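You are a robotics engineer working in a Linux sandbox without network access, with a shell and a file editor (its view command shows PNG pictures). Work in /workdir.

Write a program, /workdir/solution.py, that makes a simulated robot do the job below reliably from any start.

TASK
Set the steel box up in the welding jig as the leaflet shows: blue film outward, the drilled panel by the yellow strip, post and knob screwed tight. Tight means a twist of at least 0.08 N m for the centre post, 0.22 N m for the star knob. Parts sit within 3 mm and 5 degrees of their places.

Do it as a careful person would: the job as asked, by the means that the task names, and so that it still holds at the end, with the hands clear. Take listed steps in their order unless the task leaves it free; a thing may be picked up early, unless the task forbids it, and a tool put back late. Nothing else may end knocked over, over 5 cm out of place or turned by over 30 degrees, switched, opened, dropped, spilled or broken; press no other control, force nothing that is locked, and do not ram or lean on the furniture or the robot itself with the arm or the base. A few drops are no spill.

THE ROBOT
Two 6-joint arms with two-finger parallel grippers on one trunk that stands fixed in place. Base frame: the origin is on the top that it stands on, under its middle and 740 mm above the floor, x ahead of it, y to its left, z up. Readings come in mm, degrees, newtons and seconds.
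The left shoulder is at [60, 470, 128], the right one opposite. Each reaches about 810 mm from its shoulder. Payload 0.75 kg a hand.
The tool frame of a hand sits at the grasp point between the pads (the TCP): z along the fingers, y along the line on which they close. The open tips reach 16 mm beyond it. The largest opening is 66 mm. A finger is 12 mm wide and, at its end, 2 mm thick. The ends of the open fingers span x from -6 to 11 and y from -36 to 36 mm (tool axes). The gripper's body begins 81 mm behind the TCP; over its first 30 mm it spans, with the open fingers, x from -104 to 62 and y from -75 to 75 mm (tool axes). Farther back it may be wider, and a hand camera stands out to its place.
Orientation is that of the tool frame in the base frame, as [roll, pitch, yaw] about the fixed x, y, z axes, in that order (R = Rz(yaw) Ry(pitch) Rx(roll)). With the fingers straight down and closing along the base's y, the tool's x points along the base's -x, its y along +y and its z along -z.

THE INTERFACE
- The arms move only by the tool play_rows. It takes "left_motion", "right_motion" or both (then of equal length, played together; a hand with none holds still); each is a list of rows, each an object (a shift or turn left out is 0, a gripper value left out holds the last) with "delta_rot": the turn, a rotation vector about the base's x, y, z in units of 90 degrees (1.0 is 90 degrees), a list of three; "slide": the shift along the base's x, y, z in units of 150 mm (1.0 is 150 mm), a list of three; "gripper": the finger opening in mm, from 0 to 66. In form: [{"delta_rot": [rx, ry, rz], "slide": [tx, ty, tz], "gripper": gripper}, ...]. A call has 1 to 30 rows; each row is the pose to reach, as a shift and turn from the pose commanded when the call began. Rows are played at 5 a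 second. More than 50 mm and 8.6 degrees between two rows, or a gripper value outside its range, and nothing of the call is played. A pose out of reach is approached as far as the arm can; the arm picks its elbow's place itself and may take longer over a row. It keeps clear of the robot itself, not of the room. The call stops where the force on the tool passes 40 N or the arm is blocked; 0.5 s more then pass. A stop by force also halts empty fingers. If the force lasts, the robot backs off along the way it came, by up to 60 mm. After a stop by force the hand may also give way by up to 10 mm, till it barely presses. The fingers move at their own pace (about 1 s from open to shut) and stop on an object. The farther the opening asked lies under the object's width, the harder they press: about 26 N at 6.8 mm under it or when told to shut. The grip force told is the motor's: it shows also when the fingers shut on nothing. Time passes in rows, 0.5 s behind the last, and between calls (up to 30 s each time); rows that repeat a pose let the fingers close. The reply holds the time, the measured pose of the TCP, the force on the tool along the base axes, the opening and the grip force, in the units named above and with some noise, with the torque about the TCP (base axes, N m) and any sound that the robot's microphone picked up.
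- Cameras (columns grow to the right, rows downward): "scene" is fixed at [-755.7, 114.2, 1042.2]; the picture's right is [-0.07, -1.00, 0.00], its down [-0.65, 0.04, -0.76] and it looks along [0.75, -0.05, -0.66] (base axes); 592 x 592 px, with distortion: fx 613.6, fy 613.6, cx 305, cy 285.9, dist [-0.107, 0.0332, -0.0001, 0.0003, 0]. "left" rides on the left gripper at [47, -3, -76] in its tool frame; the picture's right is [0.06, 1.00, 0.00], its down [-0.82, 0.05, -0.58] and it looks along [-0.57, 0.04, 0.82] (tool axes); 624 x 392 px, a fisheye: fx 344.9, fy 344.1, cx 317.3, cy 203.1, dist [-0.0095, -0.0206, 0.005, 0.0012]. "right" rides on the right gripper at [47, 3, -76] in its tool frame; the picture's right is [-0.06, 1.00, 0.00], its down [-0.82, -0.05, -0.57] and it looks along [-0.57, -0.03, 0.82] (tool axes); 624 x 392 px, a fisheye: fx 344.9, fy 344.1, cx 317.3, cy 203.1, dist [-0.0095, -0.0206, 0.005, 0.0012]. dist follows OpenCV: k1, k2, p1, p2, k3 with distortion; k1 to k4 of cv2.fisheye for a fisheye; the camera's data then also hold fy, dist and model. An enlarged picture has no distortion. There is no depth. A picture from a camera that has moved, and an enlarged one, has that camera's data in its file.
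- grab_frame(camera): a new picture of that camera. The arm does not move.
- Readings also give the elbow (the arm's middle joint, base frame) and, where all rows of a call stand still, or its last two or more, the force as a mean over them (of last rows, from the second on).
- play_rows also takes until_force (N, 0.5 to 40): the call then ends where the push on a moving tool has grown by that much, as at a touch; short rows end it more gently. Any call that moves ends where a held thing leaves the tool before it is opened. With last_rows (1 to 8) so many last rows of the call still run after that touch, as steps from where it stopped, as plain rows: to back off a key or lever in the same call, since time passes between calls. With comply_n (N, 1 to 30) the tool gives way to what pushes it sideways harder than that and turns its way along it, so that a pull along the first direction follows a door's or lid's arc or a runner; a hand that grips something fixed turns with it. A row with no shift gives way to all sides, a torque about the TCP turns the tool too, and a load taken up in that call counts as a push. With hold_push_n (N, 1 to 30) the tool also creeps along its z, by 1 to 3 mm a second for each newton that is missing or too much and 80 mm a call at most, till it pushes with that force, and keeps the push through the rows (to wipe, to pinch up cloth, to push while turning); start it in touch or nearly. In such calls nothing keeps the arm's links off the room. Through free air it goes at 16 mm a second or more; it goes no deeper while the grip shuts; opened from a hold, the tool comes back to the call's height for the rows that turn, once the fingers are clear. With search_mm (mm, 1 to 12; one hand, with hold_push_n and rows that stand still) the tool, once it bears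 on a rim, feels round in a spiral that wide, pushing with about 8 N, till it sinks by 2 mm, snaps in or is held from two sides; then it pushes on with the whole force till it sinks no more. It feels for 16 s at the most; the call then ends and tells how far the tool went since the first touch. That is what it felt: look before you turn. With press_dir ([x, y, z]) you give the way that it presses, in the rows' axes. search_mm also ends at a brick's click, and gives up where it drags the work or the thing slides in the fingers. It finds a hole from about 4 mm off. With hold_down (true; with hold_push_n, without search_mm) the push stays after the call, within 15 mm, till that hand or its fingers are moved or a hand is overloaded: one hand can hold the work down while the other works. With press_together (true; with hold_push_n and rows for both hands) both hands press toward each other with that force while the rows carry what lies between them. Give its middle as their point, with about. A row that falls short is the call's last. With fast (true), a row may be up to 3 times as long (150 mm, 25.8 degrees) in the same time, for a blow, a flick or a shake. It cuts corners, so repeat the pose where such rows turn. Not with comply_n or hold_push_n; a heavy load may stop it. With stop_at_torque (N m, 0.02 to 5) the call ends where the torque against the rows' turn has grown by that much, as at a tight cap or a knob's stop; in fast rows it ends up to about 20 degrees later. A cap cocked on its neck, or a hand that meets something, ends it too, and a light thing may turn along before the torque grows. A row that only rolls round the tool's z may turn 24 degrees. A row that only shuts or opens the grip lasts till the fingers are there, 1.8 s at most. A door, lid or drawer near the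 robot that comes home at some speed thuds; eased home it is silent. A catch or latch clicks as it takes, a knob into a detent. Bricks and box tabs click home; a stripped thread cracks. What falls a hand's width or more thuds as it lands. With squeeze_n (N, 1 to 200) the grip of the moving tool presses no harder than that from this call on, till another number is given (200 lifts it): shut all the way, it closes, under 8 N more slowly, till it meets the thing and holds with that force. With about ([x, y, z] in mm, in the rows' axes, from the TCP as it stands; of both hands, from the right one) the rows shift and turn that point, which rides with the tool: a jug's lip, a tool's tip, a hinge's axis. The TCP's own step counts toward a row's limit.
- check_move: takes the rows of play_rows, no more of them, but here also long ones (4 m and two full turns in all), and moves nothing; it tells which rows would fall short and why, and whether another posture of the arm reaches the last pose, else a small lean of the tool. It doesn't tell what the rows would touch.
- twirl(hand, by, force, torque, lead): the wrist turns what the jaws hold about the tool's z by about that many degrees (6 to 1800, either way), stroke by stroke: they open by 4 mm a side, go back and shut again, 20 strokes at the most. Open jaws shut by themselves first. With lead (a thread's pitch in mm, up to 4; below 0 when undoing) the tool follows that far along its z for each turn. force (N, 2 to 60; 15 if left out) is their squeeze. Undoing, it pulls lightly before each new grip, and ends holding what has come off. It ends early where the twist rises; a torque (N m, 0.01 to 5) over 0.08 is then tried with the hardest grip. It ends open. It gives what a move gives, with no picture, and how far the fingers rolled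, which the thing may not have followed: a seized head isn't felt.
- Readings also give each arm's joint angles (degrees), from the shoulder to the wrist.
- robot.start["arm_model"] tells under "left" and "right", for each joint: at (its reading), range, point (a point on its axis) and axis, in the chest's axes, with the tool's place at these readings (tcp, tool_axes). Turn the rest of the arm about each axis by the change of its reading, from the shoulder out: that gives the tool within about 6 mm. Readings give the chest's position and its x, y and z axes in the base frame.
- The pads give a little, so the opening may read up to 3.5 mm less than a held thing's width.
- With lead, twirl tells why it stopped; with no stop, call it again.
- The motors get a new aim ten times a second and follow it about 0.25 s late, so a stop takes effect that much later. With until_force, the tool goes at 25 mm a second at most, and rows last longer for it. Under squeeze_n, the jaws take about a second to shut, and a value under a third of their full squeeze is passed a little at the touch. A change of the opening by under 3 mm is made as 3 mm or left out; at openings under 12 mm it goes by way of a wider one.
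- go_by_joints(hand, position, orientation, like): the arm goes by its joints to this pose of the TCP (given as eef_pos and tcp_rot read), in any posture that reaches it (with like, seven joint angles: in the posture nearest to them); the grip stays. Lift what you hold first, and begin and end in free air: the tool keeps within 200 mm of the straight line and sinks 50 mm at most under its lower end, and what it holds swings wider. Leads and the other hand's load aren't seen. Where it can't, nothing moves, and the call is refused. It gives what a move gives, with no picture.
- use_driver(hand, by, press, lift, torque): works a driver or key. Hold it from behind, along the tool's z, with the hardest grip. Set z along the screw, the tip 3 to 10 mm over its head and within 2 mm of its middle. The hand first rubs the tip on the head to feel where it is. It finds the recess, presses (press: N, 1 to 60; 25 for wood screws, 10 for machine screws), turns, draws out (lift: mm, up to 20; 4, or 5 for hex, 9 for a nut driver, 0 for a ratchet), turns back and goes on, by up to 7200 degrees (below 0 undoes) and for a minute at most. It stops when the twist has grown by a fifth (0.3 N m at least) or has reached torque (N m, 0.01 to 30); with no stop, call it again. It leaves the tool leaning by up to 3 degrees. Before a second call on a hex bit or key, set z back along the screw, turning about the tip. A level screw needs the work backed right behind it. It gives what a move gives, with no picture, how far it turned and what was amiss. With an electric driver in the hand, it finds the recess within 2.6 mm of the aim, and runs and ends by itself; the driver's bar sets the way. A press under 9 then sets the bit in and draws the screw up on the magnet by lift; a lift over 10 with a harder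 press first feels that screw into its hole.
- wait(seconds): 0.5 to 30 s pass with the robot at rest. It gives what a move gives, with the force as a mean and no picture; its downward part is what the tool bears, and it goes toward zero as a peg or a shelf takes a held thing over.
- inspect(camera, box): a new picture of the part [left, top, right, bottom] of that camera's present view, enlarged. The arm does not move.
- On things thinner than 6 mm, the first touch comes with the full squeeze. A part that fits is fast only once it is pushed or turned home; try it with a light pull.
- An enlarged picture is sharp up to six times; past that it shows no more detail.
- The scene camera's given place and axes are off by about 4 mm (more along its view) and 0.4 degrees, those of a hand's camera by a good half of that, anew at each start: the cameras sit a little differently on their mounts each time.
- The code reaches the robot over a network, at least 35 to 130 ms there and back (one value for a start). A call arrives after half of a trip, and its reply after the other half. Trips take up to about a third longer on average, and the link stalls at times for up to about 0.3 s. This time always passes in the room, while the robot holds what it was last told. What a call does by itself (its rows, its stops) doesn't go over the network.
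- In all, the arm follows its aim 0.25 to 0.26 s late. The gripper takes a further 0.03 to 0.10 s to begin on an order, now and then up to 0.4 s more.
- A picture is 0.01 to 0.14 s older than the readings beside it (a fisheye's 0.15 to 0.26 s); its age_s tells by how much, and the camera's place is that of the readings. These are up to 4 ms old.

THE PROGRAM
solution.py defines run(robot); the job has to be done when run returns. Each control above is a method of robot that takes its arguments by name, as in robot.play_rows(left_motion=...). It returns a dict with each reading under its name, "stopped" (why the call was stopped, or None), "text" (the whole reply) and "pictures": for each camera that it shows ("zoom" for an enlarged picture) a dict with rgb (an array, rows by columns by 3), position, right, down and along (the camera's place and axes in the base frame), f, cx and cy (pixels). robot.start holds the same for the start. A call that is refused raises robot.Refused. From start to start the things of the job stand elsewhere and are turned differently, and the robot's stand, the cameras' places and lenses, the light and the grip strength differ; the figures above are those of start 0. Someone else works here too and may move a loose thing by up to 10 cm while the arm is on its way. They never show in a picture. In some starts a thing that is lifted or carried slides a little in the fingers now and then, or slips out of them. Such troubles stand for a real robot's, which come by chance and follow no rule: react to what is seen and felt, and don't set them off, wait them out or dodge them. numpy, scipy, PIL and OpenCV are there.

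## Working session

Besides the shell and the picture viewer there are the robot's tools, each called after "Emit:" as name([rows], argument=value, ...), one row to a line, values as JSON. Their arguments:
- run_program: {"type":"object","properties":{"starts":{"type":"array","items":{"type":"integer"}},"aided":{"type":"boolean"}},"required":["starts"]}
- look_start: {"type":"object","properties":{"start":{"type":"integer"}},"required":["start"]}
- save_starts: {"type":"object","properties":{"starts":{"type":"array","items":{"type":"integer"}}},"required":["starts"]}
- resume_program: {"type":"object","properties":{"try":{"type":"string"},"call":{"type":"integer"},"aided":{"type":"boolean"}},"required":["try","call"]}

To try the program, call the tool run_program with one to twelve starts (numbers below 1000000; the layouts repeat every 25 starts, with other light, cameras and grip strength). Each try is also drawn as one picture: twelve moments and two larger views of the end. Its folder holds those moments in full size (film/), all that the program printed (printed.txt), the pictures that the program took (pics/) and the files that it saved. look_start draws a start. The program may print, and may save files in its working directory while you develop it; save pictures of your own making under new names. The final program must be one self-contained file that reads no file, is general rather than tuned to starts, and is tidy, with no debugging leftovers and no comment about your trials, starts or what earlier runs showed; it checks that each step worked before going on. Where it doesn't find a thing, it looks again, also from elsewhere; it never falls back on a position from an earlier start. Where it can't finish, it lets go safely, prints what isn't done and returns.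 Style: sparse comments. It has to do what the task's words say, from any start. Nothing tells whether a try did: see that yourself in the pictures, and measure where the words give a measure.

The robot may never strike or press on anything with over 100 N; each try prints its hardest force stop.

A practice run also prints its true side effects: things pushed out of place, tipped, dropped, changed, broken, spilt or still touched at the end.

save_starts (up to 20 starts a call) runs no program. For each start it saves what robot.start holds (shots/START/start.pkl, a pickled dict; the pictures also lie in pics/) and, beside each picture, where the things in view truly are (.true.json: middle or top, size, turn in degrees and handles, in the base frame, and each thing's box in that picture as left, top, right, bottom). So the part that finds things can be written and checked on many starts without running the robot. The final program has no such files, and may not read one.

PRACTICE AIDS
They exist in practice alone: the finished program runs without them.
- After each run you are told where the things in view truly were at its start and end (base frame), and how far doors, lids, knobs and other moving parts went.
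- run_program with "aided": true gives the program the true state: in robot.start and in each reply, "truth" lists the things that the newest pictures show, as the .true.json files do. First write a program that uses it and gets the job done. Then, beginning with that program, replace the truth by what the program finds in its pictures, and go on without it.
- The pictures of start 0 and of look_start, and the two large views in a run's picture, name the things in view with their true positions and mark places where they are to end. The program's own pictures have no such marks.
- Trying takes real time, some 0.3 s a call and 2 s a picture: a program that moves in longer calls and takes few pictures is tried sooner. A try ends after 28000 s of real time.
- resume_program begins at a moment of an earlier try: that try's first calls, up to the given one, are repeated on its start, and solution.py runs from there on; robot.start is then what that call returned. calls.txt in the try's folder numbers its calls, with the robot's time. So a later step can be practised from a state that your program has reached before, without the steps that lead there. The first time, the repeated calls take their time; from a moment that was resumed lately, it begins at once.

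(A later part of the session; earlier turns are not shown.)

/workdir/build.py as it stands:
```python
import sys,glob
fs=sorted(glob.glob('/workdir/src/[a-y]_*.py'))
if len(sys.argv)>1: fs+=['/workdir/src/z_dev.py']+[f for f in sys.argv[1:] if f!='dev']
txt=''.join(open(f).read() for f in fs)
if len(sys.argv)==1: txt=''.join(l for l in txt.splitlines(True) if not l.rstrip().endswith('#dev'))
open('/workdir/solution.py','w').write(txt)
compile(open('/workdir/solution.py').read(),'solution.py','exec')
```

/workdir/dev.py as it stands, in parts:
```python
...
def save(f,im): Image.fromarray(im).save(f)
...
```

```bash
cd /workdir; ls; ls backups; wc -l src/*; diff -rq src backups/22 2>/dev/null | head; ls runs | tail -12
```

```text
backups
build.py
calfit.py
code_drop.txt
code_panel.txt
dev.py
e1.py
e2.py
ed.py
exp1.py
exp2.py
exp3.py
exp4.py
exp5.py
exp6.py
exp7.py
exp_lib.py
explore_lib.py
hv.py
jigfit.py
jigobs2.pkl
lg.py
lint.py
mkresume.py
mont.py
mv.py
pics
resume_part.py
runs
seg.py
shots
sights.pkl
solution.py
src
start0
sv.py
t1.py
t10.py
t100.py
t101.py
t102.py
t103.py
t104.py
t105.py
t106.py
t11.py
t12.py
t13.py
t14.py
t15.py
t16.py
t17.py
t18.py
t19.py
t2.py
t20.py
t21.py
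t22.py
t23.py
t24.py
t25.py
t26.py
t27.py
t28.py
t29.py
t3.py
t30.py
t31.py
t32.py
t33.py
t34.py
t35.py
t36.py
t37.py
t38.py
t39.py
t4.py
t40.py
t41.py
t42.py
t43.py
t44.py
t45.py
t46.py
t47.py
t48.py
t49.py
t5.py
t50.py
t51.py
t52.py
t53.py
t54.py
t55.py
t56.py
t57.py
t58.py
t59.py
t6.py
t60.py
t61.py
t62.py
t63.py
t64.py
t65.py
t66.py
t67.py
t68.py
t69.py
t7.py
t70.py
t71.py
t72.py
t73.py
t74.py
t75.py
t76.py
t77.py
t78.py
t79.py
t8.py
t80.py
t81.py
t82.py
t83.py
t84.py
t85.py
t86.py
t87.py
t88.py
t89.py
t9.py
t90.py
t91.py
t92.py
t93.py
t94.py
t95.py
t96.py
t97.py
t98.py
t99.py
tab.py
01
02
03
04
05
06
07
08
09
10
11
12
13
14
15
16
17
18
19
20
21
22
cand19.py
cand20.py
final1.py
final2.py
   204 src/a_geom.py
    41 src/b_kin.py
   124 src/c_shape.py
   138 src/d_parts.py
   127 src/d_things.py
   173 src/e_fit.py
    89 src/f_calib.py
   249 src/g_arm.py
   371 src/h_find.py
   228 src/i_world.py
   193 src/j_plan.py
   323 src/k_eyes.py
   242 src/l_hands.py
   248 src/m_job.py
    78 src/z_dev.py
  2828 total
073_start217
074_start211
075_start218
075_start219
075_start220
075_start221
075_start222
075_start223
075_start224
075_start225
075_start226
075_start227
```

```bash
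cd /workdir; python3 build.py && python3 lint.py; awk 'length>120' solution.py | wc -l; wc -l solution.py; grep -n "open(\|pickle\|truth\|#dev" solution.py | head; cp solution.py backups/cand22.py
```

```text
undefined names set()
unknown attributes {'Refused', 'go_by_joints', 'inspect', 'check_move', 'wait', 'grab_frame', '_replace', 'play_rows'}
unused set()
0
2709 solution.py
```

Emit:
run_program(starts=[228,229,230,231,232,233,234,235,236,237])

```text
start 228: the program ran to its end; ended at 1272 s after 761 calls; force stops 0; side effects: none; picture: runs/076_start228/film.png
truly, at the start (base frame, mm): slotted block middle [98.0, 278.0, 14.0], turned -42.0 degrees; drilled side panel middle [451.0, 522.0, 45.0], turned -13.0 degrees; slotted block middle [109.0, -14.0, 14.0], turned 42.0 degrees; short side panel middle [441.0, 477.0, 45.0], turned -13.0 degrees; slotted block middle [330.0, 13.0, 14.0], turned 176.0 degrees; long side panel middle [462.0, 566.0, 45.0], turned -13.0 degrees; slotted block middle [45.0, 168.0, 14.0], turned -44.0 degrees; short side panel middle [431.0, 432.0, 45.0], turned -13.0 degrees; purge ring middle [619.0, 539.0, 7.0], turned 156.0 degrees; top cover middle [38.0, -165.0, 15.0], turned 126.0 degrees; thrust washer middle [453.0, 154.0, 5.0], turned 62.0 degrees; centre post middle [647.0, 306.0, 70.0], turned -137.0 degrees; star knob middle [489.0, 210.0, 16.0], turned 136.0 degrees; panel rack middle [446.0, 499.0, 14.0], turned -103.0 degrees
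truly, at the end (base frame, mm): slotted block middle [342.0, 278.0, 30.0], turned 135.0 degrees; drilled side panel middle [243.0, 252.0, 56.0], turned -136.0 degrees; slotted block middle [218.0, 154.0, 30.0], turned -45.0 degrees; short side panel middle [334.0, 269.0, 56.0], turned 135.0 degrees; slotted block middle [235.0, 260.0, 30.0], turned -136.0 degrees; slotted block middle [324.0, 172.0, 30.0], turned 46.0 degrees; short side panel middle [226.0, 163.0, 56.0], turned -45.0 degrees; top cover middle [279.0, 216.0, 98.0], turned 45.0 degrees; thrust washer middle [279.0, 216.0, 118.0], turned -47.0 degrees; centre post middle [279.0, 216.0, 75.0], turned 103.0 degrees; star knob middle [279.0, 216.0, 135.0], turned 49.0 degrees; leaflet middle [551.0, 4.0, 133.0], turned -135.0 degrees; peg board middle [592.0, 255.0, 12.0], turned -137.0 degrees; panel rack middle [446.0, 499.0, 14.0], turned -103.0 degrees
The centre post is tight, at 0.22 N m.
Another try is needed: the short panel does not go home.
The star knob is tight, at 0.34 N m.

start 229: the program ran to its end; ended at 1054 s after 664 calls; force stops 0; side effects: none; picture: runs/076_start229/film.png
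truly, at the start (base frame, mm): slotted block middle [415.0, 94.0, 14.0], turned -9.0 degrees; drilled side panel middle [436.0, 515.0, 45.0], turned -15.0 degrees; slotted block middle [132.0, 108.0, 14.0], turned -178.0 degrees; short side panel middle [425.0, 470.0, 45.0], turned -15.0 degrees; slotted block middle [91.0, 268.0, 14.0], turned -124.0 degrees; long side panel middle [448.0, 559.0, 45.0], turned -15.0 degrees; slotted block middle [287.0, 26.0, 14.0], turned 46.0 degrees; short side panel middle [413.0, 426.0, 45.0], turned -15.0 degrees; purge ring middle [477.0, 160.0, 7.0], turned -47.0 degrees; top cover middle [239.0, -116.0, 15.0], turned 153.0 degrees; thrust washer middle [707.0, 299.0, 5.0], turned -58.0 degrees; centre post middle [624.0, 491.0, 70.0], turned -108.0 degrees; star knob middle [544.0, 264.0, 12.0], turned 147.0 degrees; panel rack middle [430.0, 492.0, 14.0], turned -105.0 degrees; peg board middle [601.0, 420.0, 12.0], turned -108.0 degrees
truly, at the end (base frame, mm): slotted block middle [359.0, 207.0, 30.0], turned 45.0 degrees; drilled side panel middle [279.0, 287.0, 56.0], turned -136.0 degrees; slotted block middle [377.0, 313.0, 30.0], turned 135.0 degrees; short side panel middle [261.0, 198.0, 56.0], turned -45.0 degrees; slotted block middle [271.0, 295.0, 30.0], turned -135.0 degrees; slotted block middle [253.0, 189.0, 30.0], turned -45.0 degrees; short side panel middle [369.0, 305.0, 56.0], turned 135.0 degrees; top cover middle [315.0, 251.0, 98.0], turned 44.0 degrees; thrust washer middle [316.0, 251.0, 118.0], turned -152.0 degrees; centre post middle [315.0, 251.0, 75.0], turned 119.0 degrees; star knob middle [315.0, 251.0, 135.0], turned 65.0 degrees; panel rack middle [430.0, 492.0, 14.0], turned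 -105.0 degrees; leaflet middle [567.0, 30.0, 133.0], turned -136.0 degrees; peg board middle [600.0, 419.0, 12.0], turned -108.0 degrees
The centre post is tight, at 0.18 N m.
The star knob is tight, at 0.36 N m.

start 230: the program ran to its end; ended at 1288 s after 810 calls; force stops 0; side effects: none; picture: runs/076_start230/film.png
truly, at the start (base frame, mm): slotted block middle [203.0, 406.0, 14.0], turned -89.0 degrees; drilled side panel middle [428.0, 522.0, 45.0], turned -60.0 degrees; slotted block middle [-19.0, 141.0, 14.0], turned -122.0 degrees; short side panel middle [388.0, 499.0, 45.0], turned -60.0 degrees; slotted block middle [116.0, 93.0, 14.0], turned -173.0 degrees; long side panel middle [467.0, 545.0, 45.0], turned -60.0 degrees; slotted block middle [301.0, 34.0, 14.0], turned 32.0 degrees; short side panel middle [348.0, 476.0, 45.0], turned -60.0 degrees; purge ring middle [506.0, 348.0, 19.0], turned -161.0 degrees; top cover middle [220.0, -129.0, 15.0], turned 164.0 degrees; thrust washer middle [675.0, 471.0, 5.0], turned -16.0 degrees; centre post middle [617.0, 426.0, 70.0], turned -146.0 degrees; star knob middle [672.0, 286.0, 12.0], turned 169.0 degrees; panel rack middle [408.0, 510.0, 14.0], turned -150.0 degrees; peg board middle [555.0, 384.0, 12.0], turned -146.0 degrees
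truly, at the end (base frame, mm): slotted block middle [270.0, 296.0, 30.0], turned -135.0 degrees; drilled side panel middle [279.0, 288.0, 56.0], turned -135.0 degrees; slotted block middle [359.0, 206.0, 30.0], turned 45.0 degrees; slotted block middle [377.0, 312.0, 30.0], turned 135.0 degrees; slotted block middle [253.0, 189.0, 30.0], turned -45.0 degrees; short side panel middle [368.0, 305.0, 56.0], turned 135.0 degrees; top cover middle [315.0, 251.0, 98.0], turned 45.0 degrees; thrust washer middle [315.0, 251.0, 118.0], turned 105.0 degrees; centre post middle [315.0, 251.0, 75.0], turned 80.0 degrees; star knob middle [315.0, 251.0, 135.0], turned 52.0 degrees; leaflet middle [541.0, 22.0, 133.0], turned -136.0 degrees; panel rack middle [407.0, 510.0, 14.0], turned -150.0 degrees; peg board middle [555.0, 384.0, 12.0], turned -146.0 degrees
The centre post is tight, at 0.22 N m.
Another try is needed: the short panel does not go home.
The star knob is tight, at 0.37 N m.

start 231: the program ran to its end; ended at 1199 s after 782 calls; force stops 0; side effects: none; picture: runs/076_start231/film.png
truly, at the start (base frame, mm): slotted block middle [0.0, 231.0, 14.0], turned -45.0 degrees; drilled side panel middle [422.0, 399.0, 45.0], turned -38.0 degrees; slotted block middle [318.0, 20.0, 14.0], turned 129.0 degrees; short side panel middle [394.0, 362.0, 45.0], turned -38.0 degrees; slotted block middle [66.0, 64.0, 14.0], turned -60.0 degrees; long side panel middle [451.0, 435.0, 45.0], turned -38.0 degrees; slotted block middle [134.0, -9.0, 14.0], turned -112.0 degrees; short side panel middle [366.0, 326.0, 45.0], turned -38.0 degrees; purge ring middle [733.0, 383.0, 7.0], turned -113.0 degrees; top cover middle [135.0, -196.0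, 15.0], turned 78.0 degrees; thrust washer middle [490.0, 551.0, 5.0], turned -117.0 degrees; centre post middle [625.0, 359.0, 70.0], turned -148.0 degrees; star knob middle [453.0, 203.0, 12.0], turned 14.0 degrees; panel rack middle [408.0, 380.0, 14.0], turned -128.0 degrees; peg board middle [561.0, 320.0, 12.0], turned -148.0 degrees
truly, at the end (base frame, mm): slotted block middle [182.0, 118.0, 30.0], turned -45.0 degrees; drilled side panel middle [208.0, 217.0, 56.0], turned -135.0 degrees; slotted block middle [288.0, 136.0, 30.0], turned 44.0 degrees; short side panel middle [298.0, 234.0, 56.0], turned 135.0 degrees; slotted block middle [200.0, 224.0, 30.0], turned -134.0 degrees; short side panel middle [190.0, 127.0, 56.0], turned -45.0 degrees; top cover middle [245.0, 180.0, 98.0], turned 45.0 degrees; thrust washer middle [245.0, 181.0, 118.0], turned 12.0 degrees; centre post middle [244.0, 180.0, 75.0], turned 90.0 degrees; star knob middle [244.0, 180.0, 135.0], turned -86.0 degrees; panel rack middle [408.0, 380.0, 14.0], turned -128.0 degrees; leaflet middle [521.0, -5.0, 133.0], turned -133.0 degrees; peg board middle [560.0, 320.0, 12.0], turned -148.0 degrees
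The centre post is tight, at 0.17 N m.
Another try is needed: the arm was stopped.
The star knob is tight, at 0.59 N m.

start 232: the program ran to its end; ended at 1203 s after 765 calls; force stops 0; side effects: none; picture: runs/076_start232/film.png
truly, at the start (base frame, mm): slotted block middle [124.0, 119.0, 14.0], turned -98.0 degrees; drilled side panel middle [429.0, 510.0, 45.0], turned -35.0 degrees; slotted block middle [201.0, 82.0, 14.0], turned 44.0 degrees; short side panel middle [402.0, 472.0, 45.0], turned -35.0 degrees; slotted block middle [257.0, 29.0, 14.0], turned 71.0 degrees; long side panel middle [455.0, 548.0, 45.0], turned -35.0 degrees; slotted block middle [0.0, 188.0, 14.0], turned 63.0 degrees; short side panel middle [376.0, 434.0, 45.0], turned -35.0 degrees; purge ring middle [462.0, 380.0, 7.0], turned 41.0 degrees; top cover middle [215.0, -154.0, 15.0], turned 80.0 degrees; thrust washer middle [686.0, 494.0, 5.0], turned 6.0 degrees; centre post middle [629.0, 428.0, 70.0], turned -145.0 degrees; star knob middle [663.0, 279.0, 12.0], turned -124.0 degrees; panel rack middle [415.0, 491.0, 14.0], turned -125.0 degrees; peg board middle [567.0, 386.0, 12.0], turned -145.0 degrees
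truly, at the end (base frame, mm): slotted block middle [270.0, 295.0, 30.0], turned -135.0 degrees; drilled side panel middle [279.0, 288.0, 56.0], turned -135.0 degrees; slotted block middle [253.0, 189.0, 30.0], turned -45.0 degrees; short side panel middle [261.0, 198.0, 56.0], turned -45.0 degrees; slotted block middle [359.0, 207.0, 30.0], turned 45.0 degrees; long side panel middle [351.0, 214.0, 56.0], turned 44.0 degrees; slotted block middle [377.0, 313.0, 30.0], turned 135.0 degrees; short side panel middle [369.0, 304.0, 56.0], turned 135.0 degrees; top cover middle [315.0, 250.0, 98.0], turned 45.0 degrees; thrust washer middle [314.0, 251.0, 118.0], turned -150.0 degrees; centre post middle [315.0, 251.0, 75.0], turned 79.0 degrees; star knob middle [315.0, 251.0, 135.0], turned 119.0 degrees; leaflet middle [495.0, 36.0, 133.0], turned -131.0 degrees; panel rack middle [415.0, 491.0, 14.0], turned -125.0 degrees; peg board middle [566.0, 385.0, 12.0], turned -145.0 degrees
The centre post is tight, at 0.25 N m.
Another try is needed: the short panel does not go home.
Another try is needed: the star knob was missed.
The star knob is tight, at 0.37 N m.

start 233: the program ran to its end; ended at 1237 s after 802 calls; force stops 0; side effects: none; picture: runs/076_start233/film.png
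truly, at the start (base frame, mm): slotted block middle [200.0, 377.0, 14.0], turned -157.0 degrees; drilled side panel middle [419.0, 539.0, 45.0], turned -46.0 degrees; slotted block middle [81.0, 80.0, 14.0], turned -74.0 degrees; short side panel middle [385.0, 507.0, 45.0], turned -46.0 degrees; slotted block middle [196.0, 28.0, 14.0], turned 174.0 degrees; long side panel middle [452.0, 571.0, 45.0], turned -46.0 degrees; slotted block middle [87.0, 219.0, 14.0], turned 34.0 degrees; short side panel middle [352.0, 475.0, 45.0], turned -46.0 degrees; purge ring middle [454.0, 156.0, 7.0], turned 145.0 degrees; top cover middle [123.0, -99.0, 15.0], turned -41.0 degrees; thrust washer middle [611.0, 647.0, 5.0], turned 130.0 degrees; centre post middle [624.0, 472.0, 70.0], turned -158.0 degrees; star knob middle [474.0, 370.0, 16.0], turned 124.0 degrees; panel rack middle [402.0, 523.0, 14.0], turned -136.0 degrees; peg board middle [555.0, 444.0, 12.0], turned -158.0 degrees
truly, at the end (base frame, mm): slotted block middle [359.0, 207.0, 30.0], turned 46.0 degrees; drilled side panel middle [279.0, 287.0, 56.0], turned -135.0 degrees; slotted block middle [377.0, 313.0, 30.0], turned 135.0 degrees; short side panel middle [369.0, 305.0, 56.0], turned 135.0 degrees; slotted block middle [271.0, 295.0, 30.0], turned -135.0 degrees; slotted block middle [253.0, 189.0, 30.0], turned -45.0 degrees; short side panel middle [262.0, 198.0, 56.0], turned -45.0 degrees; purge ring middle [315.0, 251.0, 23.0], turned 114.0 degrees; top cover middle [316.0, 251.0, 98.0], turned 45.0 degrees; thrust washer middle [314.0, 252.0, 118.0], turned 69.0 degrees; centre post middle [315.0, 251.0, 75.0], turned 67.0 degrees; star knob middle [315.0, 251.0, 135.0], turned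 58.0 degrees; leaflet middle [592.0, 66.0, 133.0], turned -134.0 degrees; panel rack middle [402.0, 523.0, 14.0], turned -136.0 degrees; peg board middle [555.0, 444.0, 12.0], turned -158.0 degrees
The centre post is tight, at 0.18 N m.
Another try is needed: the purge ring was missed.
Another try is needed: the purge ring does not come free.
The purge ring has slipped out of the fingers.
The star knob is tight, at 0.38 N m.

start 234: the program ran to its end; ended at 1074 s after 684 calls; force stops 0; side effects: none; picture: runs/076_start234/film.png
truly, at the start (base frame, mm): slotted block middle [109.0, -6.0, 14.0], turned -64.0 degrees; drilled side panel middle [485.0, 537.0, 45.0], turned -54.0 degrees; slotted block middle [131.0, 147.0, 14.0], turned -120.0 degrees; short side panel middle [448.0, 510.0, 45.0], turned -54.0 degrees; slotted block middle [127.0, 302.0, 14.0], turned -102.0 degrees; long side panel middle [522.0, 564.0, 45.0], turned -54.0 degrees; slotted block middle [344.0, 15.0, 14.0], turned -156.0 degrees; short side panel middle [411.0, 483.0, 45.0], turned -54.0 degrees; purge ring middle [502.0, 204.0, 7.0], turned 30.0 degrees; top cover middle [169.0, -145.0, 15.0], turned -110.0 degrees; thrust washer middle [738.0, 320.0, 5.0], turned -77.0 degrees; centre post middle [717.0, 458.0, 70.0], turned -138.0 degrees; star knob middle [532.0, 289.0, 12.0], turned -135.0 degrees; panel rack middle [467.0, 524.0, 14.0], turned -144.0 degrees; leaflet middle [572.0, 41.0, 133.0], turned -135.0 degrees
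truly, at the end (base frame, mm): slotted block middle [376.0, 313.0, 30.0], turned 135.0 degrees; drilled side panel middle [279.0, 287.0, 56.0], turned -135.0 degrees; slotted block middle [271.0, 295.0, 30.0], turned -135.0 degrees; short side panel middle [369.0, 304.0, 56.0], turned 135.0 degrees; slotted block middle [253.0, 189.0, 30.0], turned -45.0 degrees; slotted block middle [359.0, 206.0, 30.0], turned 45.0 degrees; short side panel middle [261.0, 197.0, 56.0], turned -45.0 degrees; top cover middle [316.0, 250.0, 98.0], turned -135.0 degrees; thrust washer middle [315.0, 250.0, 118.0], turned -136.0 degrees; centre post middle [315.0, 251.0, 75.0], turned 86.0 degrees; star knob middle [315.0, 251.0, 135.0], turned 68.0 degrees; leaflet middle [572.0, 41.0, 133.0], turned -135.0 degrees; panel rack middle [465.0, 523.0, 14.0], turned -144.0 degrees
The centre post is tight, at 0.19 N m.
The star knob is tight, at 0.40 N m.

start 235: the program ran to its end; ended at 1134 s after 733 calls; force stops 0; side effects: none; picture: runs/076_start235/film.png
truly, at the start (base frame, mm): slotted block middle [90.0, 65.0, 14.0], turned 49.0 degrees; drilled side panel middle [439.0, 519.0, 45.0], turned -48.0 degrees; slotted block middle [201.0, 1.0, 14.0], turned 142.0 degrees; short side panel middle [404.0, 488.0, 45.0], turned -48.0 degrees; slotted block middle [272.0, 41.0, 14.0], turned -33.0 degrees; long side panel middle [473.0, 549.0, 45.0], turned -48.0 degrees; slotted block middle [69.0, 210.0, 14.0], turned 13.0 degrees; short side panel middle [370.0, 458.0, 45.0], turned -48.0 degrees; purge ring middle [706.0, 315.0, 7.0], turned 18.0 degrees; top cover middle [144.0, -175.0, 15.0], turned 5.0 degrees; thrust washer middle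 [521.0, 610.0, 5.0], turned 76.0 degrees; centre post middle [626.0, 411.0, 70.0], turned -151.0 degrees; star knob middle [472.0, 338.0, 24.0], turned -165.0 degrees; panel rack middle [421.0, 504.0, 14.0], turned -138.0 degrees; peg board middle [560.0, 374.0, 12.0], turned -151.0 degrees
truly, at the end (base frame, mm): slotted block middle [359.0, 207.0, 30.0], turned 44.0 degrees; drilled side panel middle [279.0, 287.0, 56.0], turned -136.0 degrees; slotted block middle [377.0, 313.0, 30.0], turned 135.0 degrees; short side panel middle [369.0, 305.0, 56.0], turned 135.0 degrees; slotted block middle [271.0, 295.0, 30.0], turned -135.0 degrees; long side panel middle [351.0, 215.0, 56.0], turned 44.0 degrees; slotted block middle [253.0, 189.0, 30.0], turned -45.0 degrees; short side panel middle [261.0, 198.0, 56.0], turned -46.0 degrees; purge ring middle [314.0, 250.0, 23.0], turned -58.0 degrees; top cover middle [315.0, 251.0, 98.0], turned 45.0 degrees; thrust washer middle [314.0, 251.0, 118.0], turned -1.0 degrees; star knob middle [315.0, 251.0, 135.0], turned -10.0 degrees; leaflet middle [503.0, 24.0, 133.0], turned -131.0 degrees; panel rack middle [421.0, 503.0, 14.0], turned -138.0 degrees; peg board middle [559.0, 374.0, 12.0], turned -151.0 degrees
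The centre post is tight, at 0.23 N m.
Another try is needed: the arm was stopped on its way.
The slotted block has slipped out of the fingers.
Another try is needed: the short panel does not go home.
The star knob is tight, at 0.38 N m.

start 236: the program ran to its end; ended at 1096 s after 707 calls; force stops 0; side effects: none; picture: runs/076_start236/film.png
truly, at the start (base frame, mm): slotted block middle [404.0, 124.0, 14.0], turned 86.0 degrees; drilled side panel middle [526.0, 539.0, 45.0], turned -38.0 degrees; slotted block middle [80.0, 206.0, 14.0], turned -29.0 degrees; short side panel middle [498.0, 503.0, 45.0], turned -38.0 degrees; slotted block middle [159.0, 70.0, 14.0], turned -97.0 degrees; long side panel middle [555.0, 576.0, 45.0], turned -38.0 degrees; slotted block middle [289.0, -1.0, 14.0], turned -117.0 degrees; short side panel middle [469.0, 467.0, 45.0], turned -38.0 degrees; purge ring middle [755.0, 519.0, 7.0], turned 163.0 degrees; top cover middle [201.0, -185.0, 15.0], turned 136.0 degrees; thrust washer middle [761.0, 294.0, 5.0], turned 109.0 degrees; centre post middle [678.0, 468.0, 70.0], turned -133.0 degrees; star knob middle [481.0, 302.0, 12.0], turned 90.0 degrees; leaflet middle [540.0, 9.0, 133.0], turned -137.0 degrees; panel rack middle [512.0, 521.0, 14.0], turned -128.0 degrees; peg board middle [627.0, 413.0, 12.0], turned -133.0 degrees
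truly, at the end (base frame, mm): slotted block middle [359.0, 207.0, 30.0], turned 45.0 degrees; drilled side panel middle [279.0, 287.0, 56.0], turned -135.0 degrees; slotted block middle [377.0, 312.0, 30.0], turned 135.0 degrees; slotted block middle [271.0, 296.0, 30.0], turned -134.0 degrees; slotted block middle [253.0, 189.0, 30.0], turned -45.0 degrees; short side panel middle [261.0, 197.0, 56.0], turned -46.0 degrees; purge ring middle [315.0, 250.0, 23.0], turned 59.0 degrees; top cover middle [316.0, 250.0, 98.0], turned -135.0 degrees; thrust washer middle [315.0, 251.0, 118.0], turned 136.0 degrees; centre post middle [315.0, 251.0, 75.0], turned -101.0 degrees; star knob middle [315.0, 251.0, 135.0], turned -119.0 degrees; leaflet middle [540.0, 9.0, 133.0], turned -137.0 degrees; panel rack middle [512.0, 521.0, 14.0], turned -128.0 degrees; peg board middle [626.0, 413.0, 12.0], turned -133.0 degrees
The centre post is tight, at 0.18 N m.
The star knob is tight, at 0.37 N m.

start 237: the program ran to its end; ended at 1216 s after 771 calls; force stops 0; side effects: none; picture: runs/076_start237/film.png
truly, at the start (base frame, mm): slotted block middle [137.0, 131.0, 14.0], turned -161.0 degrees; drilled side panel middle [438.0, 542.0, 45.0], turned -41.0 degrees; slotted block middle [284.0, 20.0, 14.0], turned -66.0 degrees; short side panel middle [407.0, 507.0, 45.0], turned -41.0 degrees; slotted block middle [88.0, 291.0, 14.0], turned -76.0 degrees; long side panel middle [468.0, 577.0, 45.0], turned -41.0 degrees; slotted block middle [361.0, 73.0, 14.0], turned -148.0 degrees; short side panel middle [377.0, 473.0, 45.0], turned -41.0 degrees; purge ring middle [467.0, 316.0, 7.0], turned 141.0 degrees; top cover middle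 [225.0, -180.0, 15.0], turned 113.0 degrees; thrust washer middle [421.0, 398.0, 5.0], turned -126.0 degrees; centre post middle [684.0, 458.0, 70.0], turned -163.0 degrees; star knob middle [515.0, 428.0, 24.0], turned 0.0 degrees; panel rack middle [423.0, 525.0, 14.0], turned -131.0 degrees; peg board middle [612.0, 436.0, 12.0], turned -163.0 degrees
truly, at the end (base frame, mm): slotted block middle [271.0, 295.0, 30.0], turned -134.0 degrees; drilled side panel middle [279.0, 288.0, 56.0], turned -135.0 degrees; slotted block middle [253.0, 189.0, 30.0], turned -45.0 degrees; short side panel middle [260.0, 197.0, 56.0], turned -45.0 degrees; slotted block middle [359.0, 207.0, 30.0], turned 43.0 degrees; short side panel middle [368.0, 305.0, 56.0], turned 135.0 degrees; top cover middle [314.0, 251.0, 98.0], turned 45.0 degrees; thrust washer middle [315.0, 251.0, 118.0], turned 68.0 degrees; centre post middle [315.0, 251.0, 75.0], turned -103.0 degrees; star knob middle [315.0, 251.0, 135.0], turned 115.0 degrees; leaflet middle [506.0, -6.0, 133.0], turned -129.0 degrees; panel rack middle [422.0, 524.0, 14.0], turned -131.0 degrees; peg board middle [611.0, 436.0, 12.0], turned -163.0 degrees
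The centre post is tight, at 0.22 N m.
Another try is needed: the arm was stopped on its way.
The slotted block has slipped out of the fingers.
Another try is needed: the short panel does not go home.
Another try is needed: the short panel does not come free.
The short panel has slipped out of the fingers.
The star knob is tight, at 0.37 N m.
```

```bash
cd /workdir; python3 - <<'E'
from PIL import Image, ImageDraw
import glob
ims=[]
for s in range(228,238):
    f=sorted(glob.glob(f'runs/076_start{s}/film/11_*.png'))[0]
    im=Image.open(f).convert('RGB').crop((235,135,385,285)).resize((256,256),Image.LANCZOS)
    ImageDraw.Draw(im).text((4,4),str(s),fill=(255,0,0)); ims.append(im)
W=Image.new('RGB',(1280,512))
for i,im in enumerate(ims): W.paste(im,((i%5)*256,(i//5)*256))
W.save('/tmp/a.png')
E
cp solution.py backups/final3.py
```

```text
(no output)
```

View /tmp/a.png

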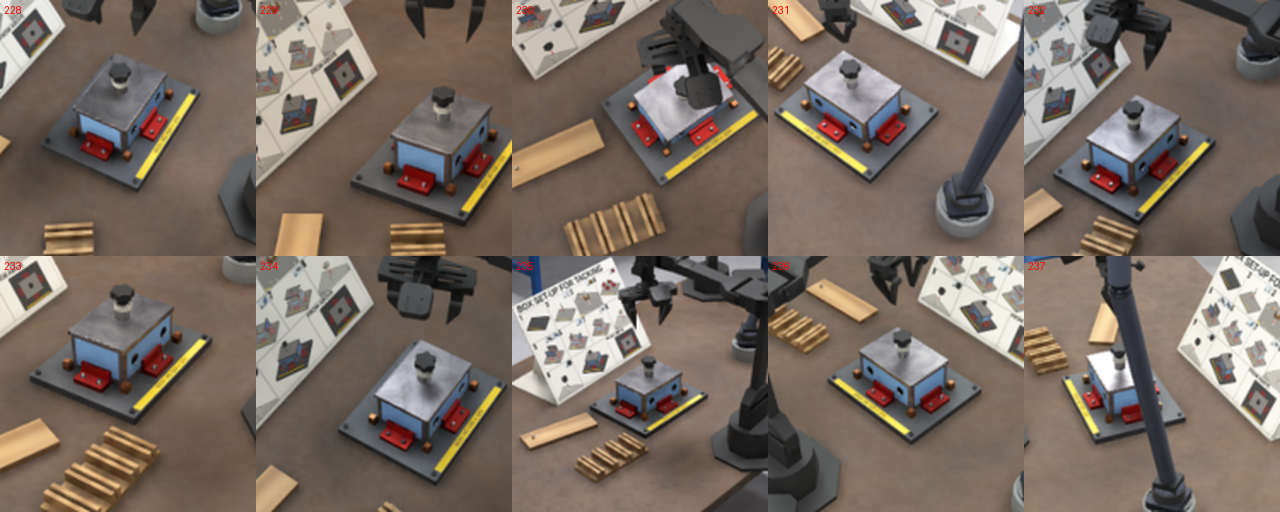

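```bash
cd /workdir; ls runs/076_start231/film; python3 - <<'E'
from PIL import Image, ImageDraw
import glob
ims=[]
for s in (230,231,236):
    f=sorted(glob.glob(f'runs/076_start{s}/film/11_*.png'))[0]
    im=Image.open(f).convert('RGB'); print(im.size)
    im=im.crop((225,125,385,285)).resize((430,430),Image.LANCZOS)
    ImageDraw.Draw(im).text((4,4),str(s),fill=(255,0,0)); ims.append(im)
W=Image.new('RGB',(1290,430))
for i,im in enumerate(ims): W.paste(im,(i*430,0))
W.save('/tmp/a.png')
E
tail -3 runs/076_start230/calls.txt | cut -c1-400; grep -n -i "hole\|drill" src/d_parts.py src/d_things.py src/m_job.py | head -20
```

```text
00_0s.png
01_37s.png
02_92s.png
03_145s.png
04_214s.png
05_299s.png
06_412s.png
07_569s.png
08_779s.png
09_911s.png
10_1070s.png
11_1199s.png
(640, 400)
(640, 400)
(640, 400)
808 1284.2 s grab_frame
809 1286.3 s play_rows
810 1288.3 s play_rows
src/d_parts.py:105:def make_panel(half, drilled=False):
src/d_parts.py:110:    for x in (-45, 45) * drilled:
src/d_things.py:77:    def __init__(self, name, half, drilled=False):
src/d_things.py:84:        super().__init__(name, make_panel(half, drilled), "blue", half * 0.0022, handles, [(ON_SIDE, 180)])
src/m_job.py:225:        self.mount([w.drilled], Seat(jig, [panel_pose(2)], (23,)))
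```

View /tmp/a.png

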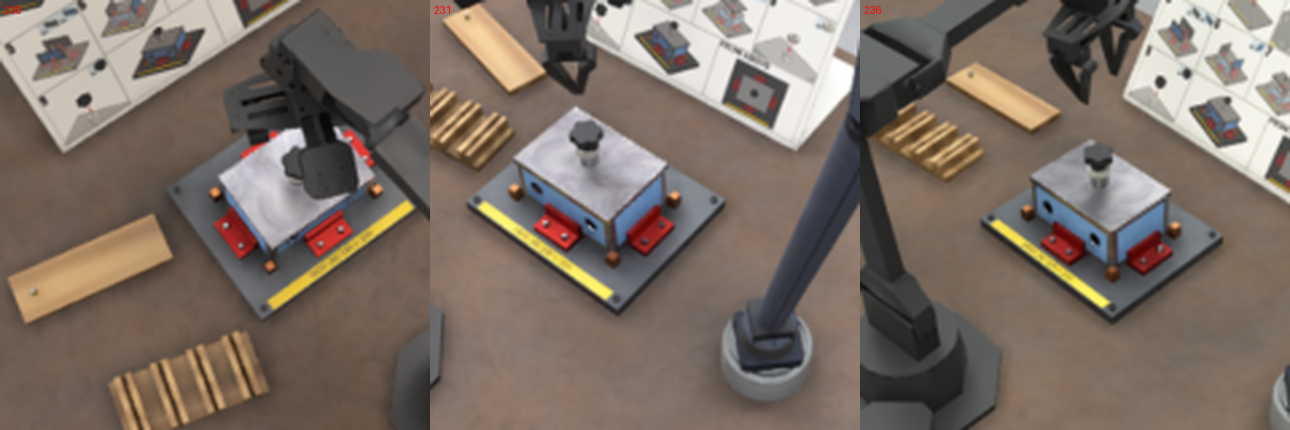

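```bash
cd /workdir; cat src/m_job.py
```

```text
def spun(height, step=15):
    return [pose(Z * height, rz(a)) for a in range(0, 360, step)]


def block_pose(side):
    """Side 0 faces away from the yellow strip, side 2 lies along it."""
    R = rz(90 * side)
    return pose(R @ vec(0, PINS[1 - side % 2] - 9.55, PLATE), R)


def panel_pose(side):
    return block_pose(side) @ pose((0, -11.5, 5))


Thread = collections.namedtuple("Thread", "level turns torque hold width")


class Job(Handler):
    """The steps of the leaflet, done by the left arm."""

    def __init__(self, robot):
        super().__init__(robot, "left")
        self.helper = Handler(robot, "right", self.world)
        self.tight = []
        CELL[0] = self  #dev

    def sits(self, part, T, place):
        """Whether a pose is near enough to a place; a picture tells the height of a slender part poorly."""
        panel = part in self.world.panels
        weights = vec(1, 1, 0.5 if panel or part.period < 180 else 1)
        off = vec(norm(apply(T - place, part.middle) * weights), angle(T[:3, 2], Z))
        return (off < ((2.1, 2.2) if panel else (2.8, 4))).all()

    def locate(self, part, place):
        """A part's pose in the jig, near a place, or None. Where it seems amiss, a second picture decides."""
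        w, found, earlier = self.world, None, []
        for turn in (None, 60, -60):
            for view in [self.arm.look()] if turn is None else self.view_from_above(apply(w.jig.T, place[:3, 3]), turn):
                part.T, part.base, before = w.jig.T @ place, None, w.jig.T
                self.anchor(view)
                for first in earlier:
                    first.T = w.jig.T @ inv(before) @ first.T
                views = earlier + [view] + (self.from_afar(part) if part.radius > 60 else [])
                fit = fit_near(views, part, w.jig.T @ place, self.screens(part))
                if fit.share > part.shows and fit.count > 25:
                    part.T, found = fit.T, inv(w.jig.T) @ fit.T
                    if earlier or self.sits(part, found, place):
                        return found
                    earlier = [view]
        if found is None:
            w.lose(part)
        else:
            part.T = w.jig.T @ found
        return found

    def seated(self, part, seat):
        """The pose of a seat in which a part is seen to have come to rest, or None."""
        jig = self.world.jig
        if part.T is None and part.last is None:
            return None
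        near = inv(jig.T) @ (part.last if part.T is None else part.T)
        place = min(seat.poses, key=lambda P: sum(gap(P, near)))
        if norm((place - near)[:2, 3]) > 12:
            return None
        T = self.locate(part, place)
        if T is None or not self.sits(part, T, place):
            say('TROUBLE not in place', part.name, loud=True)  #dev
            return None
        part.T, part.base = jig.T @ levelled(T, place[2, 3]), jig
        return place

    def convey(self, part, seat):
        """Bring a part to its seat or, if it cannot get there as it lies, to a place where it can be taken anew."""
        stopovers = functools.partial(self.planner.stopovers, part, seat)

        def seats():
            return itertools.chain([] if part.fallen else [seat], stopovers(part.rest + (not part.relaid)))

        if not self.held:
            self.misses = 0
            self.take(part, seats)
        first = [] if part.fallen or self.misses >= 3 else [seat, self.bound_for]
        target, k = self.destination(itertools.chain(first, stopovers()))
        self.insert(target, k)
        self.release()
        part.relaid = target is not seat
        if target.base is self.world.rack:
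            self.world.lose(part)

    def fetch(self, part, seat):
        """Have the right arm bring a part into the left one's reach."""
        w, helper, own = self.world, self.helper, self.world.jig.T
        stopovers = functools.partial(self.planner.stopovers, part, seat, bringer=helper.arm)
        self.park()
        CELL[0] = helper  #dev
        try:
            if not helper.arm.model.ready:
                helper.calibrate()
            w.rebase(helper.arm.model.jig())
            helper.take(part, stopovers)
            helper.insert(*helper.destination(itertools.chain([helper.bound_for], stopovers())))
            helper.release()
        except Trouble as mishap:
            say('TROUBLE helper', mishap)  #dev
            print("Another try is needed: %s." % mishap)
            helper.recover()
        helper.withdraw()
        helper.park()
        CELL[0] = self  #dev
        w.rebase(own)
        if part.T is not None:
            w.lose(part)

    def mount(self, parts, seat):
        """Get like parts into the poses of a seat."""
        waiting = list(parts)
        self.planner.shunned = []
        TAG[0] = parts[0].name  #dev
        for _ in range(9 + 3 * len(parts)):
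            part = waiting[0]
            try:
                self.convey(part, seat)
            except Trouble as mishap:
                say('TROUBLE', mishap)  #dev
                print("Another try is needed: %s." % mishap)
                self.misses += 1
                if not self.held:
                    waiting.append(waiting.pop(0))
                self.recover()
                if self.held:
                    continue
                if isinstance(mishap, OutOfReach) and norm(part.last[:3, 3] - self.helper.arm.shoulder) < 560:
                    self.fetch(part, seat)
            place = self.seated(part, seat)
            if place is not None:
                say('MOUNTED', part.name)  #dev
                waiting.remove(part)
                if not waiting:
                    return
                seat.poses = [P for P in seat.poses if P is not place]
            elif part.T is None and part.last is not None:
                self.take_stock(self.views_round(part.last[:3, 3]))
        raise Trouble("the %s cannot be brought to its place" % waiting[0].name)

    def wrench(self, most):
        """Turn on in small steps till the wrist bears the most torque, or for as far as the fingers may slip."""
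        arm, twists, end = self.arm, [0.0, 0.0], self.arm.rolled + 41
        while arm.rolled < end and len(twists) < 14 and np.mean(twists[-2:]) < most:
            arm.roll(arm.rolled + (3 if max(twists) > 0.29 else 6))
            twists.append(arm.mean_twist(2))
            say('wrench', arm.q[5], twists[-1], arm.opening, truth(self, self.TT))  #dev
        return float(max(np.mean(twists[-2:]), np.mean(twists[-5:])))

    def screw(self, part, thread):
        """Turn a part down its thread; the twist that the wrist bore at the end."""
        arm, jig = self.arm, self.world.jig
        axis = vec(*-arm.model.x[24:26], 0)
        TAG[0] = 'screw'; self.TT = part  #dev

        def over(rise, roll):
            T = pose(apply(jig.T, Z * (thread.level + thread.hold + rise)), downward(0))
            return T @ pose(R=rz(roll - arm.joints(T)[5])) @ pose(-axis)

        # The fingers meet the knob between its lobes.
        roll = -168 + (heading(over(0, -168)[:3, 1]) - heading(part.T[:3, 1])) % 60
        if not self.go(over(50, roll), thread.width + 24, [over(0, roll)]):
            raise Trouble("there is no way to the %s" % part.name)
        arm.settle(over(25, roll), axis, (0.8, 0.8, 1.5, 1, 1, 2))
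        left, twist = 360 * thread.turns, 0.0
        for _ in range(2 * round(thread.turns) + 3):
            arm.settle(over(0, roll), axis, (0.45, 0.45, 1, 0.6, 0.6, 3))
            if arm.grip(0) < thread.width / 2:
                raise Trouble("the %s is not on its thread" % part.name)
            free = left < 5 or arm.roll(min(125, roll + left), stop_at_torque=0.06 + thread.torque / 2)
            say('rolled', free, arm.q[5], arm.twist, arm.opening, arm.miss(over(0, arm.q[5]), axis), truth(self, part))  #dev
            if not free or roll + left <= 125:
                twist = self.wrench(thread.torque + 0.14)
            left -= arm.q[5] - roll
            arm.grip(thread.width + 14)
            say('opened', left, twist, truth(self, part))  #dev
            if twist > thread.torque + 0.14 or left < 0 and twist > 1.5 * thread.torque:
                break
            roll = -168 + (arm.q[5] + 168) % 60
            arm.roll(roll)
        arm.line(over(50, arm.q[5]), 9)
        arm.fix_aim()
        return twist

    def fasten(self, part, seat, thread):
        """Set a part on its thread and screw it tight."""
        jig, twist = self.world.jig, 0.0
        self.mount([part], seat)
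        for _ in range(3):
            try:
                twist = self.screw(part, thread)
            except Trouble as mishap:
                say('TROUBLE', mishap)  #dev
                print("Another try is needed: %s." % mishap)
                self.recover()
            T = self.locate(part, pose(Z * thread.level))
            if T is None:
                self.mount([part], seat)
                continue
            part.T, part.base = jig.T @ levelled(T, thread.level), jig
            if T[2, 3] < thread.level + 2.5 and twist > thread.torque + 0.02:
                say('TIGHT', part.name, twist)  #dev
                print("The %s is tight, at %.2f N m." % (part.name, twist))
                self.tight.append(part)
                return
        raise Trouble("the %s cannot be screwed tight" % part.name)

    def assemble(self):
        w = self.world
        jig = w.jig
        TAG[0] = 'calib'  #dev
        self.helper.stand_aside()
        self.get_bearings()
        say('lost', [p.name for p in w.parts if p.T is None])  #dev
        self.fasten(w.post, Seat(jig, spun(PLATE + 4), (7,)), Thread(PLATE, turns=3, torque=0.08, hold=60, width=16))
        self.mount([w.ring], Seat(jig, spun(PLATE), (117, 72)))
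        blocks = sorted(w.blocks, key=lambda b: 999 if b.T is None else heading(b.centre - self.arm.shoulder))
        self.mount(blocks, Seat(jig, [block_pose(side) for side in range(4)], (16,)))
        self.mount([w.drilled], Seat(jig, [panel_pose(2)], (23,)))
        self.mount([w.plain], Seat(jig, [panel_pose(0)], (23,)))
        self.mount(w.short, Seat(jig, [panel_pose(1), panel_pose(3)], (23,), hover=92, bulge=6.5))
        self.mount([w.cover], Seat(jig, spun(PLATE + 67, 180), (42, 8)))
        self.mount([w.washer], Seat(jig, spun(PLATE + 97), (20,), steepest=42))
        self.fasten(w.knob, Seat(jig, spun(PLATE + 114), (4,), steepest=3),
                    Thread(PLATE + 107, turns=6.25, torque=0.22, hold=29, width=40))

    def undone(self):
        w = self.world
        return (["set the %s in place" % part.name for part in w.parts if part.base is not w.jig]
                + ["tighten the %s" % part.name for part in (w.post, w.knob) if part not in self.tight])


def run(robot):
    job = Job(robot)
    try:
        job.assemble()
        say('DONE', loud=True)  #dev
    except Exception as trouble:
        if not isinstance(trouble, Trouble): traceback.print_exc(file=sys.stdout)  #dev
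        print("Stopped because %s. Not done: %s." % (trouble, ", ".join(job.undone())))
    job.withdraw()
    dump()  #dev
```

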